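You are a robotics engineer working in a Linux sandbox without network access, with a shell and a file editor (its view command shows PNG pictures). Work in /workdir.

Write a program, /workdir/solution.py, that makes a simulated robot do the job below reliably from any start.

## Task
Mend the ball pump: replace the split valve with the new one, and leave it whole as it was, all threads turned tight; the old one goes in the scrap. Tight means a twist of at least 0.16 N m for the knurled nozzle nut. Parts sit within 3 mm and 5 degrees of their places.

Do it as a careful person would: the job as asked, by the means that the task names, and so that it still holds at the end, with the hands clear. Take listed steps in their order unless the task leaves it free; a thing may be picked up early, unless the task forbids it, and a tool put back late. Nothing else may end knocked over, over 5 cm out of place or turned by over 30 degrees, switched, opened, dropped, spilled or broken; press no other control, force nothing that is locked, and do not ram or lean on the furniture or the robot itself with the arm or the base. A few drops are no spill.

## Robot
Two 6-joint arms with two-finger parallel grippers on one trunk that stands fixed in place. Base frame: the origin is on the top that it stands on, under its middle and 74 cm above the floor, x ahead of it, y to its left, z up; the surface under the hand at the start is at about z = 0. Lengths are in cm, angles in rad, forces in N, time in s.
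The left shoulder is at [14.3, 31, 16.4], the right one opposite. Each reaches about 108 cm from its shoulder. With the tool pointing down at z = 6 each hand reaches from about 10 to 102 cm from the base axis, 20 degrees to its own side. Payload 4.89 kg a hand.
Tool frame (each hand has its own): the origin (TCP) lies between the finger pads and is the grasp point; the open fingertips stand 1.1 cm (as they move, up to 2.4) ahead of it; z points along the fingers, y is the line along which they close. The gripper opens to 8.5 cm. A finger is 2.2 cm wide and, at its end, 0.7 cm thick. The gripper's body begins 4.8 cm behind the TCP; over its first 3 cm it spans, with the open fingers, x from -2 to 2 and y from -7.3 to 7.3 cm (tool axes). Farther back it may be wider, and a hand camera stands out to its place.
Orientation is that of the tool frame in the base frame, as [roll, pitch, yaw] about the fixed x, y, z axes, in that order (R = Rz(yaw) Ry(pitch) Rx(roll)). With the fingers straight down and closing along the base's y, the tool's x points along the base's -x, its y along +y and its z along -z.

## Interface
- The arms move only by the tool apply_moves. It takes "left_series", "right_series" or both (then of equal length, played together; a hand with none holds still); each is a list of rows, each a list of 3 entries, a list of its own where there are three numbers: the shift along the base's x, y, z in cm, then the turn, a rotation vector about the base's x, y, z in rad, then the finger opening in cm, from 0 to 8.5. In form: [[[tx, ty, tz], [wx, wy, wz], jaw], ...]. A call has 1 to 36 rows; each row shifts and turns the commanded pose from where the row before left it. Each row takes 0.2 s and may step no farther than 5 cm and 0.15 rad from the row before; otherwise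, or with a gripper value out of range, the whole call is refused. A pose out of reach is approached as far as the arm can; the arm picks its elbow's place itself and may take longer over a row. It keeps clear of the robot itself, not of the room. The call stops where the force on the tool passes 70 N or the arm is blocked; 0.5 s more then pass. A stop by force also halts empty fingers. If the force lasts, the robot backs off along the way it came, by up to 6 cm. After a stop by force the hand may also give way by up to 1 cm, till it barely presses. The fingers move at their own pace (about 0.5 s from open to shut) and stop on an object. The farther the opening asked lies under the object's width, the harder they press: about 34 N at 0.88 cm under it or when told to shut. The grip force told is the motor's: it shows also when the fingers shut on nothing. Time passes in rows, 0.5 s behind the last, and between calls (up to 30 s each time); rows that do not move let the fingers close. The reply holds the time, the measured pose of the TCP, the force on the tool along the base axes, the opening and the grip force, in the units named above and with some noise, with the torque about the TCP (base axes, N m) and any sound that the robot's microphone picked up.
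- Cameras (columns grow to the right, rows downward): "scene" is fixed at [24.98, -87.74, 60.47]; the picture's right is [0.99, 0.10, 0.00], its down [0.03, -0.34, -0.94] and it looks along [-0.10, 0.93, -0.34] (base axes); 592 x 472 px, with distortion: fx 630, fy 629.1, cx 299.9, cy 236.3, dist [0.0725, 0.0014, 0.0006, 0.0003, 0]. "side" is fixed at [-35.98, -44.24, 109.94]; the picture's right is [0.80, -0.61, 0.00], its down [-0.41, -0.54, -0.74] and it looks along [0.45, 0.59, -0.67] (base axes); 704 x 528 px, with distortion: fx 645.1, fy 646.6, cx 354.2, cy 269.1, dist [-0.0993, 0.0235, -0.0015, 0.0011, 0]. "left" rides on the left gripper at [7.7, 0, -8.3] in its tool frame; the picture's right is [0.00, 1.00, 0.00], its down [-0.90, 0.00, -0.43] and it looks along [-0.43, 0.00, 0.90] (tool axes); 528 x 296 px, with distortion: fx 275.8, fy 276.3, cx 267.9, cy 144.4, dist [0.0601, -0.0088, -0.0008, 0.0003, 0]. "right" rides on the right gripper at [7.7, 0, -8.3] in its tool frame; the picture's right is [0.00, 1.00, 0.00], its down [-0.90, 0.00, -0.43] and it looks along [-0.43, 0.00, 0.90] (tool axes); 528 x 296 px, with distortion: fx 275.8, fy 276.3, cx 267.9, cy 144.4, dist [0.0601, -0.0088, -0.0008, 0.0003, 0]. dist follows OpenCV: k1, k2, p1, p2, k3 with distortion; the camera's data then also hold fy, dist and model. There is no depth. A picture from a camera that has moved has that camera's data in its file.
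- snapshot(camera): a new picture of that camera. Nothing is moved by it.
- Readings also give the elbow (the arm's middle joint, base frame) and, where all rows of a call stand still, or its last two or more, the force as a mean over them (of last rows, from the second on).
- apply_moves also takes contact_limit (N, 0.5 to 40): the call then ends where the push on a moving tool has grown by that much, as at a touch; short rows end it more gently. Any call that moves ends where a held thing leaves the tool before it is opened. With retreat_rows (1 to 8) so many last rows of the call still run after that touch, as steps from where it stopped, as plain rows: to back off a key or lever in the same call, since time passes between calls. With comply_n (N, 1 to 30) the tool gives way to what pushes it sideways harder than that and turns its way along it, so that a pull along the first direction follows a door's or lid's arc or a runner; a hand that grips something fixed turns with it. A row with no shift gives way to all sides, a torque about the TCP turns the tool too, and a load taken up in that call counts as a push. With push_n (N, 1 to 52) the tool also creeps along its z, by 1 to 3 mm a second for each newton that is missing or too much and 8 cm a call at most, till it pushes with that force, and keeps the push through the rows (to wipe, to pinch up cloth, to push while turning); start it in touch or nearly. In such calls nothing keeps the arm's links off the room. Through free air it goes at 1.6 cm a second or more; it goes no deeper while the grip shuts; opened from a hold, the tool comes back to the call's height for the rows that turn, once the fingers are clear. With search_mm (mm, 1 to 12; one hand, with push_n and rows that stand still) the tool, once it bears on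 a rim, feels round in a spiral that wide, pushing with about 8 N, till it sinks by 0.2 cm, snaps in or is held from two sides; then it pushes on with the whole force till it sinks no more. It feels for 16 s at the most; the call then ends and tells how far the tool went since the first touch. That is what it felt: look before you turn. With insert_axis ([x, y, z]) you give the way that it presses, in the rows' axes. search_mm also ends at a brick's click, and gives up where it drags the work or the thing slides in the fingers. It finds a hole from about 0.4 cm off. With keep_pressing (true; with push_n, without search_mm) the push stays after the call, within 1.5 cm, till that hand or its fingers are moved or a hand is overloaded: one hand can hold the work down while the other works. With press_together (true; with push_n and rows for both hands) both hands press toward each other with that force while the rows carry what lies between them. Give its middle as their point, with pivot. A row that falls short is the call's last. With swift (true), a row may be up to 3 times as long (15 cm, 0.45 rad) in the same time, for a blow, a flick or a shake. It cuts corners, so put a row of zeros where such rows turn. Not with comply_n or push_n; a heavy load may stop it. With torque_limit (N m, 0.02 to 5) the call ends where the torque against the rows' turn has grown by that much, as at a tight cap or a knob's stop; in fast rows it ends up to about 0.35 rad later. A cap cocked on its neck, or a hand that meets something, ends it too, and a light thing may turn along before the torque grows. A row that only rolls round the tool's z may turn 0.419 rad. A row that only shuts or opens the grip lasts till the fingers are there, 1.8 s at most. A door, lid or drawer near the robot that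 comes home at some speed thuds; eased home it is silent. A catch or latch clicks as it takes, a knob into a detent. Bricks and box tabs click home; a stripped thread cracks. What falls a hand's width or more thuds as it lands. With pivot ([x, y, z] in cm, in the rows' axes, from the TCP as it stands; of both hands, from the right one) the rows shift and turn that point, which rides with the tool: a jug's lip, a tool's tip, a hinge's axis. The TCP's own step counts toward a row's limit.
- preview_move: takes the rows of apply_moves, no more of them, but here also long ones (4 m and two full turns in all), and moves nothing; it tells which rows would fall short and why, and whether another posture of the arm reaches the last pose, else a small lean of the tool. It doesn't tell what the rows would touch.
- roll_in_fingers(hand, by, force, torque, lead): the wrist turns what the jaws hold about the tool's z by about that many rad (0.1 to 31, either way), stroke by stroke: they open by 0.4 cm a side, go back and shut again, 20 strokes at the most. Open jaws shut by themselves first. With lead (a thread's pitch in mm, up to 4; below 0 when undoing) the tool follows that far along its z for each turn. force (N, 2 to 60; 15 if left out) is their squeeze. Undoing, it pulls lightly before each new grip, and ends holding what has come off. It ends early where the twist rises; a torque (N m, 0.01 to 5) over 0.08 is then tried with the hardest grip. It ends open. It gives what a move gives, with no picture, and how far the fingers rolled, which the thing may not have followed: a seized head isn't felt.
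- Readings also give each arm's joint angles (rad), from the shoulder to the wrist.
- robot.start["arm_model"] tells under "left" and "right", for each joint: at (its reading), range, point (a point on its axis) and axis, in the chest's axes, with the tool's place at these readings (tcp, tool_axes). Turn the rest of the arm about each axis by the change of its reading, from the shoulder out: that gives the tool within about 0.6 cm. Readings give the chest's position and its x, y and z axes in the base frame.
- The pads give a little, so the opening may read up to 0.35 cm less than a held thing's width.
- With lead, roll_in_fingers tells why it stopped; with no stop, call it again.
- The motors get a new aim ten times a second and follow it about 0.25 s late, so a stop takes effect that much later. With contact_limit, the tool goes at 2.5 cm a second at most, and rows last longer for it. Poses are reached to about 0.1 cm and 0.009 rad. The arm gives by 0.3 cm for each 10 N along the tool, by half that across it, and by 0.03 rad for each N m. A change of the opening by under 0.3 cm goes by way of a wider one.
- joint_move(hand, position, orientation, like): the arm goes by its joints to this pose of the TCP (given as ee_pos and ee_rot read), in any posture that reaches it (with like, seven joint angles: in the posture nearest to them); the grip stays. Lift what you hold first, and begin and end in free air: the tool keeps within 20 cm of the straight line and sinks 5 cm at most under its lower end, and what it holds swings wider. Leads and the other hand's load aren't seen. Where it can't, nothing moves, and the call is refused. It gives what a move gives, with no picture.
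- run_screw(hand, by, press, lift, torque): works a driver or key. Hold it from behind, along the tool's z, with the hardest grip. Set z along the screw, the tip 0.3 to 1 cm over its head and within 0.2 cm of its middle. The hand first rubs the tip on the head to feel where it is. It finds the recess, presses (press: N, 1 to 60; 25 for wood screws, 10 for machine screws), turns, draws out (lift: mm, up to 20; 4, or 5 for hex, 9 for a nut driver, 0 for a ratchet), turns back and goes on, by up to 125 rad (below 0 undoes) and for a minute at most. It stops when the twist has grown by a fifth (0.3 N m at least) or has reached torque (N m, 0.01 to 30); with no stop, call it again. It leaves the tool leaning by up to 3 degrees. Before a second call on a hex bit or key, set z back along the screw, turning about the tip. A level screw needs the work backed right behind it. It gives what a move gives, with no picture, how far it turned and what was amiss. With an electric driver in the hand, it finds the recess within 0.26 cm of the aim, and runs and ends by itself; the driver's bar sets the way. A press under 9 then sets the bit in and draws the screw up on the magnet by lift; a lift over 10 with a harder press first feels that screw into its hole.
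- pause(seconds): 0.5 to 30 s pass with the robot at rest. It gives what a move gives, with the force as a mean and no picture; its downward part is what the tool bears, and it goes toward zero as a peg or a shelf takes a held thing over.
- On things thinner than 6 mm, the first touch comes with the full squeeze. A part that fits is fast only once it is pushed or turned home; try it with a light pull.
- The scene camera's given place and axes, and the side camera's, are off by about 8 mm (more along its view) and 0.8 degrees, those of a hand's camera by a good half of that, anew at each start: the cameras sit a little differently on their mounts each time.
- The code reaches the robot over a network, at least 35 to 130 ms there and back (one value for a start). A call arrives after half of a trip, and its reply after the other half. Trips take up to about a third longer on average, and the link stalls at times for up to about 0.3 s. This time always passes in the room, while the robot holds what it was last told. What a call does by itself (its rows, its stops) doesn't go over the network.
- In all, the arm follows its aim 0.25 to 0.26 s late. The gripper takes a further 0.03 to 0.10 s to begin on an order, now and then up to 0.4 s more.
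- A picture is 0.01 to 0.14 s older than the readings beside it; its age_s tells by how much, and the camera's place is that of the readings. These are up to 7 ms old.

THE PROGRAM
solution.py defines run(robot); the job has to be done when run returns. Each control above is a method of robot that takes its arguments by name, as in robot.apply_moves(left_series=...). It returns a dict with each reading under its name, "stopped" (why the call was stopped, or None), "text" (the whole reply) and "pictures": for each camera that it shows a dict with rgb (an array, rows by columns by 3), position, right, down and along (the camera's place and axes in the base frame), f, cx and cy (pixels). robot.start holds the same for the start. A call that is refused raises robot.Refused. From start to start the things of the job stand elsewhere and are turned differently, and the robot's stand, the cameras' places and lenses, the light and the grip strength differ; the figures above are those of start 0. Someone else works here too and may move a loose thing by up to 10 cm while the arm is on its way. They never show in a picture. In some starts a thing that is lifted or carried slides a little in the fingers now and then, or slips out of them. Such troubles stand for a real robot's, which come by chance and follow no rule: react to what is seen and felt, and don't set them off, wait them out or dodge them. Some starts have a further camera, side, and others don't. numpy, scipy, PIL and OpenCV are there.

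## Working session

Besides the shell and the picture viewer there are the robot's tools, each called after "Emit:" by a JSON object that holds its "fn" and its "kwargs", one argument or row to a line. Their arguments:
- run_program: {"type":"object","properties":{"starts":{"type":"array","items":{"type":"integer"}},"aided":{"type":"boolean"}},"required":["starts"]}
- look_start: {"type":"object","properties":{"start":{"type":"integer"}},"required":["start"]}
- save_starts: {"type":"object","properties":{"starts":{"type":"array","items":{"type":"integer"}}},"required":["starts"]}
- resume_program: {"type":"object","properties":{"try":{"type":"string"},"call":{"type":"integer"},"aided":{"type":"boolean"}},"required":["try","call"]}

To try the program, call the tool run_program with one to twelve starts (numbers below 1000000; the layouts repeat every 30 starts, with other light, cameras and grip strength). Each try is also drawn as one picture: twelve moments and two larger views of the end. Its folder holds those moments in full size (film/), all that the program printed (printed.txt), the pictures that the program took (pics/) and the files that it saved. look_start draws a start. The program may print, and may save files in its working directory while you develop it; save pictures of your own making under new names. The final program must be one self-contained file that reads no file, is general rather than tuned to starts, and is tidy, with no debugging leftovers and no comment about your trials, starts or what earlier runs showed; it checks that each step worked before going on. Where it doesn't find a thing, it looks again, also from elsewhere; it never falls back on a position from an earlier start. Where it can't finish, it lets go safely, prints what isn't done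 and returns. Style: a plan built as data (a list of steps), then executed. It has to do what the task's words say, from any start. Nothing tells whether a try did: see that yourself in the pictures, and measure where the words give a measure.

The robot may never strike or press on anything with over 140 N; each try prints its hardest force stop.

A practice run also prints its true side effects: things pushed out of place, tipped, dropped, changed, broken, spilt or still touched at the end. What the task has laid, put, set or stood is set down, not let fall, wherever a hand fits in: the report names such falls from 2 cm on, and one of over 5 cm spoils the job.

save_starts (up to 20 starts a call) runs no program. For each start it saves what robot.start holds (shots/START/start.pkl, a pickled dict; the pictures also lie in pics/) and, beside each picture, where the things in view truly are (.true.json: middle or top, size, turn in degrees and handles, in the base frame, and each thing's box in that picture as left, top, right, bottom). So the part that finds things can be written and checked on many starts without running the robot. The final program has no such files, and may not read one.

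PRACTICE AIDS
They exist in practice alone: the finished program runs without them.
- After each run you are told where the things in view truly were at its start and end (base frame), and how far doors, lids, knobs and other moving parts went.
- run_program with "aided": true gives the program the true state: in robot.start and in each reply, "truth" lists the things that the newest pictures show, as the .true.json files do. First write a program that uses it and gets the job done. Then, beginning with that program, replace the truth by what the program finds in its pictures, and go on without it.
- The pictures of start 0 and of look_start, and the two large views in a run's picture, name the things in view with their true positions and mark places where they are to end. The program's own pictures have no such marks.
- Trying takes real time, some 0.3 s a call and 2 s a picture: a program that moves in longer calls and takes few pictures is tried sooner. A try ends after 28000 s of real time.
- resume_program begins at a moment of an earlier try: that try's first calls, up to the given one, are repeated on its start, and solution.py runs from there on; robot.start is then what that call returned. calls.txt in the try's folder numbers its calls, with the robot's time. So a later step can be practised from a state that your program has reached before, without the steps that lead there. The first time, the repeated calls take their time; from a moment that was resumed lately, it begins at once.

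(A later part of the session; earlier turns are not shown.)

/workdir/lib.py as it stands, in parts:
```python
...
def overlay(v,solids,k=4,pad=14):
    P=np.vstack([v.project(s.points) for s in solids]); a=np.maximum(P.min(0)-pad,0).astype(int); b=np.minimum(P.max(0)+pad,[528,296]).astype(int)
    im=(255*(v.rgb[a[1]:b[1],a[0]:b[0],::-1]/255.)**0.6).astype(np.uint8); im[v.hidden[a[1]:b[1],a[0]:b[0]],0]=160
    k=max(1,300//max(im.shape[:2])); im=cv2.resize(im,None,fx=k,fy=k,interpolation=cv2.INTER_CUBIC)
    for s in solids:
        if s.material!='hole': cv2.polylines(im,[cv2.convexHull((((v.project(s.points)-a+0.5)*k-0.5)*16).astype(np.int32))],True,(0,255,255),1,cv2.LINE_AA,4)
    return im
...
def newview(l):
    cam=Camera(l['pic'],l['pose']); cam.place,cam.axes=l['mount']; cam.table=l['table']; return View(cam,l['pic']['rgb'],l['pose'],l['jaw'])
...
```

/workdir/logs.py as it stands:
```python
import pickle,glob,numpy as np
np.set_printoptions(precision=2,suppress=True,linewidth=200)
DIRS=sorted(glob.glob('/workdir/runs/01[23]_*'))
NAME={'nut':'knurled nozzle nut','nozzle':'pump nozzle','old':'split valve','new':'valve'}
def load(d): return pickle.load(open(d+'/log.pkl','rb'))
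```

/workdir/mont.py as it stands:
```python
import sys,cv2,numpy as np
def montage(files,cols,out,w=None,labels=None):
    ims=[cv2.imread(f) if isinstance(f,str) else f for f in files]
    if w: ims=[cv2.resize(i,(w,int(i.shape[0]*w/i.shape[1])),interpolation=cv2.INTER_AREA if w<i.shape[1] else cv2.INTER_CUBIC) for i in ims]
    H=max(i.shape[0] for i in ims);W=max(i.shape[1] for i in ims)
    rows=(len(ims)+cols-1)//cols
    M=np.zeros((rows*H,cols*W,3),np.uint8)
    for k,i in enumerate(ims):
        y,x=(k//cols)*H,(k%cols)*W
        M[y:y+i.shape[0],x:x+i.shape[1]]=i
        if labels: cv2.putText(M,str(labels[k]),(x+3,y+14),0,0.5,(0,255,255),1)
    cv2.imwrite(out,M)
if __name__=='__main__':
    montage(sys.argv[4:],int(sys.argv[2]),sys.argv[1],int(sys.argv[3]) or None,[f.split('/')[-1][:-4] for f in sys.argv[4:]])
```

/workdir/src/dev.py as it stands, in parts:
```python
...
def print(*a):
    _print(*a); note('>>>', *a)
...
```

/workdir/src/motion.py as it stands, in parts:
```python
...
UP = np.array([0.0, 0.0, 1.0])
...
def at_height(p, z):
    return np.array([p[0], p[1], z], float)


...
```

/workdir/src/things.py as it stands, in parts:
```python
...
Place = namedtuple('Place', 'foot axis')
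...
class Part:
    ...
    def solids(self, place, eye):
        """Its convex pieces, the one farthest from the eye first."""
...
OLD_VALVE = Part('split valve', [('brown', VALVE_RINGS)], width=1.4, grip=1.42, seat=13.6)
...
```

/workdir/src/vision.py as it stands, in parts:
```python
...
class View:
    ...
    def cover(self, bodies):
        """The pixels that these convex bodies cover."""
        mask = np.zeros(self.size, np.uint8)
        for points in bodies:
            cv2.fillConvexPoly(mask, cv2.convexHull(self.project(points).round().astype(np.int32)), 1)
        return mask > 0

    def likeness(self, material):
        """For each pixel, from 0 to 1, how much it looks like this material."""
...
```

Emit:
{"fn": "run_program", "kwargs": {
  "starts": [0,19,20,21,22,23,24,25,26,27,28,29],
  "aided": true
}}

```text
start 0: the program ran to its end; ended at 421 s after 736 calls; force stops 0; side effects: none; picture: runs/016_start0/film.png
truly, at the start (base frame, cm): valve middle [3.9, 17.6, 1.2], turned 80.0 degrees; pump nozzle middle [17.0, 20.0, 17.3], turned -90.0 degrees; knurled nozzle nut middle [17.0, 20.0, 14.8], turned -90.0 degrees; scrap top [24.1, 37.3, 0.4], turned -75.0 degrees; leaflet middle [44.9, 20.0, 13.3], turned -89.0 degrees; pump body middle [17.0, 20.0, 7.9], turned -90.0 degrees
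truly, at the end (base frame, cm): valve middle [3.9, 17.6, 1.2], turned 80.0 degrees; pump nozzle middle [19.1, -3.9, 2.5], turned -120.0 degrees; knurled nozzle nut middle [19.0, 6.1, 0.9], turned -167.0 degrees; split valve middle [24.1, 37.5, 1.6], turned -90.0 degrees; scrap top [24.1, 37.3, 0.4], turned -75.0 degrees; scrap tray middle [24.1, 37.3, 1.4], turned -75.0 degrees; pump body middle [17.0, 20.0, 7.9], turned -90.0 degrees; leaflet middle [44.9, 20.0, 13.3], turned -89.0 degrees
Setback: the split valve is nowhere to be seen.
Setback: the split valve is nowhere to be seen.
Setback: there is no room for the hand.
Setback: the split valve is nowhere to be seen.
Setback: there is no room for the hand.
Setback: the split valve is nowhere to be seen.
Setback: there is no room for the hand.
Setback: the hand did not get where it was sent (out of reach).
Setback: there is no room for the hand.
Setback: the split valve is nowhere to be seen.
Setback: there is no room for the hand.
Not done: put the split valve in the scrap; put the new valve in; put the nozzle back; put the nut back; turn the nut tight; check the scrap and take the hand away.

start 19: the program ran to its end; ended at 501 s after 183 calls; force stops 0; side effects: none; picture: runs/016_start19/film.png
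truly, at the start (base frame, cm): valve middle [17.2, 29.5, 1.2], turned 77.0 degrees; pump nozzle middle [17.0, 20.0, 17.3], turned -90.0 degrees; knurled nozzle nut middle [17.0, 20.0, 14.8], turned -90.0 degrees; scrap top [2.2, 21.9, 0.4], turned 76.0 degrees; leaflet middle [49.3, 14.5, 13.3], turned -88.0 degrees; pump body middle [17.0, 20.0, 7.9], turned -90.0 degrees
truly, at the end (base frame, cm): valve middle [17.0, 20.0, 14.8], turned 22.0 degrees; pump nozzle middle [17.0, 20.0, 17.3], turned -89.0 degrees; knurled nozzle nut middle [17.0, 20.0, 14.8], turned -141.0 degrees; split valve middle [2.3, 22.0, 1.6], turned -61.0 degrees; scrap top [2.2, 21.8, 0.4], turned 76.0 degrees; pump body middle [17.0, 20.0, 7.9], turned -90.0 degrees; scrap tray middle [2.2, 21.8, 1.4], turned 76.0 degrees
The pump is mended and the split valve is in the scrap.

start 20: the program ran to its end; ended at 767 s after 392 calls; force stops 0; side effects: none; picture: runs/016_start20/film.png
truly, at the start (base frame, cm): valve middle [3.5, 24.7, 1.2], turned -157.0 degrees; pump nozzle middle [17.0, 20.0, 17.3], turned -90.0 degrees; knurled nozzle nut middle [17.0, 20.0, 14.8], turned -90.0 degrees; scrap top [27.2, 35.3, 0.4], turned -83.0 degrees; ream of paper middle [-5.0, 84.8, 38.3], turned 2.0 degrees; leaflet middle [46.7, 26.6, 13.3], turned -95.0 degrees; insulating tape middle [53.0, -12.0, 1.0], turned -90.0 degrees
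truly, at the end (base frame, cm): valve middle [0.7, 32.0, 0.7], turned -162.0 degrees; pump nozzle middle [18.9, -4.0, 2.5], turned -119.0 degrees; knurled nozzle nut middle [19.0, 6.0, 0.9], turned -170.0 degrees; split valve middle [27.1, 35.4, 1.6], turned -107.0 degrees; scrap top [27.2, 35.3, 0.4], turned -83.0 degrees; pump body middle [17.0, 20.0, 7.9], turned -90.0 degrees; scrap tray middle [27.2, 35.3, 1.4], turned -83.0 degrees; leaflet middle [46.7, 26.6, 13.3], turned -95.0 degrees; ream of paper middle [-5.0, 84.8, 38.3], turned 2.0 degrees
Setback: the new valve is nowhere to be seen.
Setback: the new valve is nowhere to be seen.
Setback: the new valve is nowhere to be seen.
Setback: the new valve is nowhere to be seen.
Setback: the new valve is nowhere to be seen.
Setback: the new valve is nowhere to be seen.
Not done: put the new valve in; put the nozzle back; put the nut back; turn the nut tight; check the scrap and take the hand away.

start 21: the program ran to its end; ended at 577 s after 290 calls; force stops 0; side effects: none; picture: runs/016_start21/film.png
truly, at the start (base frame, cm): valve middle [11.2, 8.8, 1.2], turned -138.0 degrees; pump nozzle middle [17.0, 20.0, 17.3], turned -90.0 degrees; knurled nozzle nut middle [17.0, 20.0, 14.8], turned -90.0 degrees; scrap top [25.7, 37.2, 0.4], turned -76.0 degrees; ream of paper middle [-5.0, 84.8, 38.3], turned 2.0 degrees; leaflet middle [44.4, 22.8, 13.3], turned -86.0 degrees; insulating tape middle [53.0, -12.0, 1.0], turned -90.0 degrees
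truly, at the end (base frame, cm): valve middle [17.0, 20.0, 14.8], turned -125.0 degrees; pump nozzle middle [16.9, 20.0, 17.3], turned -94.0 degrees; knurled nozzle nut middle [17.0, 20.0, 14.8], turned -152.0 degrees; split valve middle [26.0, 37.4, 1.6], turned -105.0 degrees; scrap top [25.7, 37.2, 0.4], turned -76.0 degrees; pump body middle [17.0, 20.0, 7.9], turned -90.0 degrees; scrap tray middle [25.7, 37.2, 1.4], turned -76.0 degrees; leaflet middle [44.4, 22.8, 13.3], turned -86.0 degrees; ream of paper middle [-5.0, 84.8, 38.3], turned 2.0 degrees
Setback: the hand did not get where it was sent (out of reach).
Setback: the hand did not get where it was sent (out of reach).
Setback: the hand did not get where it was sent (out of reach).
Setback: the hand did not get where it was sent (out of reach).
Setback: the hand did not get where it was sent (out of reach).
Setback: the hand did not get where it was sent (out of reach).
Not done: check the scrap and take the hand away.

start 22: the program ran to its end; ended at 470 s after 895 calls; force stops 0; side effects: none; picture: runs/016_start22/film.png
truly, at the start (base frame, cm): valve middle [28.9, 29.9, 1.2], turned 162.0 degrees; pump nozzle middle [17.0, 20.0, 17.3], turned -90.0 degrees; knurled nozzle nut middle [17.0, 20.0, 14.8], turned -90.0 degrees; leaflet middle [46.4, 24.0, 13.3], turned -95.0 degrees; insulating tape middle [53.0, -12.0, 1.0], turned -90.0 degrees; pump body middle [17.0, 20.0, 7.9], turned -90.0 degrees
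truly, at the end (base frame, cm): valve middle [28.9, 29.9, 1.2], turned 162.0 degrees; pump nozzle middle [18.9, -3.9, 2.5], turned -120.0 degrees; knurled nozzle nut middle [19.0, 5.9, 0.9], turned -169.0 degrees; split valve middle [22.0, 39.0, 1.6], turned -119.0 degrees; scrap top [22.0, 38.9, 0.4], turned -93.0 degrees; pump body middle [17.0, 20.0, 7.9], turned -90.0 degrees; scrap tray middle [22.0, 38.9, 1.4], turned -93.0 degrees; leaflet middle [46.4, 24.0, 13.3], turned -95.0 degrees
Setback: the split valve is nowhere to be seen.
Setback: the split valve is nowhere to be seen.
Setback: the split valve is nowhere to be seen.
Setback: the split valve is nowhere to be seen.
Setback: the split valve is nowhere to be seen.
Setback: the split valve is nowhere to be seen.
Not done: put the split valve in the scrap; put the new valve in; put the nozzle back; put the nut back; turn the nut tight; check the scrap and take the hand away.

start 23: the program ran to its end; ended at 870 s after 383 calls; force stops 0; side effects: none; picture: runs/016_start23/film.png
truly, at the start (base frame, cm): valve middle [22.7, 25.0, 1.2], turned 161.0 degrees; pump nozzle middle [17.0, 20.0, 17.3], turned -90.0 degrees; knurled nozzle nut middle [17.0, 20.0, 14.8], turned -90.0 degrees; scrap top [17.9, 37.5, 0.4], turned -96.0 degrees; ream of paper middle [-5.0, 84.8, 38.3], turned 2.0 degrees; wiring chart middle [51.4, -45.0, 13.3], turned -90.0 degrees; insulating tape middle [53.0, -12.0, 1.0], turned -90.0 degrees
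truly, at the end (base frame, cm): pump nozzle middle [17.0, 20.0, 17.3], turned -90.0 degrees; knurled nozzle nut middle [17.0, 20.0, 14.8], turned -146.0 degrees; split valve middle [18.9, 37.4, 1.6], turned 2.0 degrees; scrap top [17.9, 37.5, 0.4], turned -96.0 degrees; pump body middle [17.0, 20.0, 7.9], turned -90.0 degrees; scrap tray middle [17.9, 37.5, 1.4], turned -96.0 degrees; leaflet middle [40.4, 24.3, 13.3], turned -84.0 degrees; ream of paper middle [-5.0, 84.8, 38.3], turned 2.0 degrees
Setback: the split valve is nowhere to be seen.
Setback: the split valve is nowhere to be seen.
Setback: the split valve is nowhere to be seen.
The pump is mended and the split valve is in the scrap.

start 24: the program ran to its end; ended at 578 s after 226 calls; force stops 0; side effects: none; picture: runs/016_start24/film.png
truly, at the start (base frame, cm): valve middle [7.8, 7.1, 1.2], turned -62.0 degrees; pump nozzle middle [17.0, 20.0, 17.3], turned -90.0 degrees; knurled nozzle nut middle [17.0, 20.0, 14.8], turned -90.0 degrees; scrap top [19.7, 37.6, 0.4], turned -94.0 degrees; wiring chart middle [51.4, -45.0, 13.3], turned -90.0 degrees; insulating tape middle [53.0, -12.0, 1.0], turned -90.0 degrees; leaflet middle [45.1, 21.0, 13.3], turned -109.0 degrees
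truly, at the end (base frame, cm): pump nozzle middle [17.0, 20.0, 17.3], turned -91.0 degrees; knurled nozzle nut middle [17.0, 20.0, 14.8], turned -166.0 degrees; split valve middle [20.8, 37.6, 1.6], turned 20.0 degrees; scrap top [19.7, 37.6, 0.4], turned -94.0 degrees; pump body middle [17.0, 20.0, 7.9], turned -90.0 degrees; scrap tray middle [19.7, 37.6, 1.4], turned -94.0 degrees; leaflet middle [45.1, 21.0, 13.3], turned -109.0 degrees
Setback: the nozzle nut has slipped out of the fingers.
Setback: the nozzle has slipped out of the fingers.
The pump is mended and the split valve is in the scrap.

start 25: the program ran to its end; ended at 440 s after 911 calls; force stops 0; side effects: none; picture: runs/016_start25/film.png
truly, at the start (base frame, cm): valve middle [9.8, 30.2, 1.2], turned -32.0 degrees; pump nozzle middle [17.0, 20.0, 17.3], turned -90.0 degrees; knurled nozzle nut middle [17.0, 20.0, 14.8], turned -90.0 degrees; scrap top [23.1, 39.8, 0.4], turned -124.0 degrees; leaflet middle [43.2, 22.0, 13.3], turned -93.0 degrees; pump body middle [17.0, 20.0, 7.9], turned -90.0 degrees; insulating tape middle [53.0, -12.0, 1.0], turned -90.0 degrees
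truly, at the end (base frame, cm): valve middle [9.8, 30.2, 1.2], turned -32.0 degrees; pump nozzle middle [18.9, -3.9, 2.5], turned -121.0 degrees; knurled nozzle nut middle [19.0, 6.0, 0.9], turned -172.0 degrees; split valve middle [23.1, 39.9, 1.6], turned -88.0 degrees; scrap top [23.1, 39.8, 0.4], turned -124.0 degrees; pump body middle [17.0, 20.0, 7.9], turned -90.0 degrees; leaflet middle [43.2, 22.0, 13.3], turned -93.0 degrees; scrap tray middle [23.1, 39.8, 1.4], turned -124.0 degrees
Setback: the split valve is nowhere to be seen.
Setback: the split valve is nowhere to be seen.
Setback: there is no room for the hand.
Setback: the split valve is nowhere to be seen.
Setback: the split valve is nowhere to be seen.
Setback: the split valve is nowhere to be seen.
Setback: the split valve is nowhere to be seen.
Not done: put the split valve in the scrap; put the new valve in; put the nozzle back; put the nut back; turn the nut tight; check the scrap and take the hand away.

start 26: the program ran to its end; ended at 644 s after 290 calls; force stops 0; side effects: none; picture: runs/016_start26/film.png
truly, at the start (base frame, cm): valve middle [11.7, 5.2, 1.2], turned 85.0 degrees; pump nozzle middle [17.0, 20.0, 17.3], turned -90.0 degrees; knurled nozzle nut middle [17.0, 20.0, 14.8], turned -90.0 degrees; scrap top [20.2, 40.1, 0.4], turned -109.0 degrees; wiring chart middle [51.4, -45.0, 13.3], turned -90.0 degrees; insulating tape middle [53.0, -12.0, 1.0], turned -90.0 degrees; scrap tray middle [20.2, 40.1, 1.4], turned -109.0 degrees
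truly, at the end (base frame, cm): valve middle [17.0, 20.0, 14.8], turned 175.0 degrees; pump nozzle middle [17.0, 20.0, 17.3], turned -90.0 degrees; knurled nozzle nut middle [17.0, 20.0, 14.8], turned -144.0 degrees; split valve middle [21.1, 39.9, 1.6], turned -33.0 degrees; scrap top [20.2, 40.1, 0.4], turned -109.0 degrees; pump body middle [17.0, 20.0, 7.9], turned -90.0 degrees; leaflet middle [37.9, 15.6, 13.3], turned -89.0 degrees; scrap tray middle [20.2, 40.1, 1.4], turned -109.0 degrees
Setback: the hand did not get where it was sent (out of reach).
Setback: the hand did not get where it was sent (out of reach).
Setback: the hand did not get where it was sent (out of reach).
Setback: the hand did not get where it was sent (out of reach).
Setback: the hand did not get where it was sent (out of reach).
Setback: the hand did not get where it was sent (out of reach).
Not done: check the scrap and take the hand away.

start 27: the program ran to its end; ended at 526 s after 194 calls; force stops 0; side effects: none; picture: runs/016_start27/film.png
truly, at the start (base frame, cm): valve middle [9.2, 23.1, 1.2], turned -116.0 degrees; pump nozzle middle [17.0, 20.0, 17.3], turned -90.0 degrees; knurled nozzle nut middle [17.0, 20.0, 14.8], turned -90.0 degrees; leaflet middle [44.8, 13.8, 13.3], turned -91.0 degrees; insulating tape middle [53.0, -12.0, 1.0], turned -90.0 degrees; scrap tray middle [25.3, 35.1, 1.4], turned -115.0 degrees
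truly, at the end (base frame, cm): valve middle [17.0, 20.0, 14.8], turned -118.0 degrees; pump nozzle middle [17.0, 20.0, 17.3], turned -92.0 degrees; knurled nozzle nut middle [17.0, 20.0, 14.8], turned -149.0 degrees; split valve middle [25.4, 35.1, 1.6], turned -107.0 degrees; scrap top [25.3, 35.1, 0.4], turned -115.0 degrees; pump body middle [17.0, 20.0, 7.9], turned -90.0 degrees; scrap tray middle [25.3, 35.1, 1.4], turned -115.0 degrees; leaflet middle [44.8, 13.8, 13.3], turned -91.0 degrees
The pump is mended and the split valve is in the scrap.

start 28: the program ran to its end; ended at 526 s after 192 calls; force stops 0; side effects: none; picture: runs/016_start28/film.png
truly, at the start (base frame, cm): valve middle [25.3, 25.4, 1.2], turned 62.0 degrees; pump nozzle middle [17.0, 20.0, 17.3], turned -90.0 degrees; knurled nozzle nut middle [17.0, 20.0, 14.8], turned -90.0 degrees; scrap top [1.1, 21.8, 0.4], turned -85.0 degrees; leaflet middle [45.1, 19.2, 13.3], turned -102.0 degrees; pump body middle [17.0, 20.0, 7.9], turned -90.0 degrees; insulating tape middle [53.0, -12.0, 1.0], turned -90.0 degrees
truly, at the end (base frame, cm): valve middle [17.0, 20.0, 14.8], turned 151.0 degrees; pump nozzle middle [17.0, 20.0, 17.3], turned -84.0 degrees; knurled nozzle nut middle [17.0, 20.0, 14.8], turned -141.0 degrees; split valve middle [1.2, 21.9, 1.6], turned -88.0 degrees; scrap top [1.1, 21.8, 0.4], turned -85.0 degrees; pump body middle [17.0, 20.0, 7.9], turned -90.0 degrees; scrap tray middle [1.1, 21.8, 1.4], turned -85.0 degrees
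The pump is mended and the split valve is in the scrap.

start 29: the program ran to its end; ended at 599 s after 289 calls; force stops 0; side effects: none; picture: runs/016_start29/film.png
truly, at the start (base frame, cm): valve middle [24.4, 29.4, 1.2], turned 78.0 degrees; pump nozzle middle [17.0, 20.0, 17.3], turned -90.0 degrees; knurled nozzle nut middle [17.0, 20.0, 14.8], turned -90.0 degrees; scrap top [26.1, 39.2, 0.4], turned -118.0 degrees; scrap tray middle [26.1, 39.2, 1.4], turned -118.0 degrees; leaflet middle [49.5, 19.8, 13.3], turned -86.0 degrees; pump body middle [17.0, 20.0, 7.9], turned -90.0 degrees; insulating tape middle [53.0, -12.0, 1.0], turned -90.0 degrees
truly, at the end (base frame, cm): valve middle [17.0, 20.0, 14.8], turned 65.0 degrees; pump nozzle middle [17.0, 20.0, 17.3], turned -86.0 degrees; knurled nozzle nut middle [17.0, 20.0, 14.8], turned -149.0 degrees; split valve middle [26.2, 39.4, 1.6], turned -103.0 degrees; scrap top [26.1, 39.2, 0.4], turned -118.0 degrees; pump body middle [17.0, 20.0, 7.9], turned -90.0 degrees; scrap tray middle [26.1, 39.2, 1.4], turned -118.0 degrees; leaflet middle [49.5, 19.8, 13.3], turned -86.0 degrees
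Setback: the hand did not get where it was sent (out of reach).
Setback: the hand did not get where it was sent (out of reach).
Setback: the hand did not get where it was sent (out of reach).
Setback: the hand did not get where it was sent (out of reach).
Setback: the hand did not get where it was sent (out of reach).
Setback: the hand did not get where it was sent (out of reach).
Not done: check the scrap and take the hand away.
```

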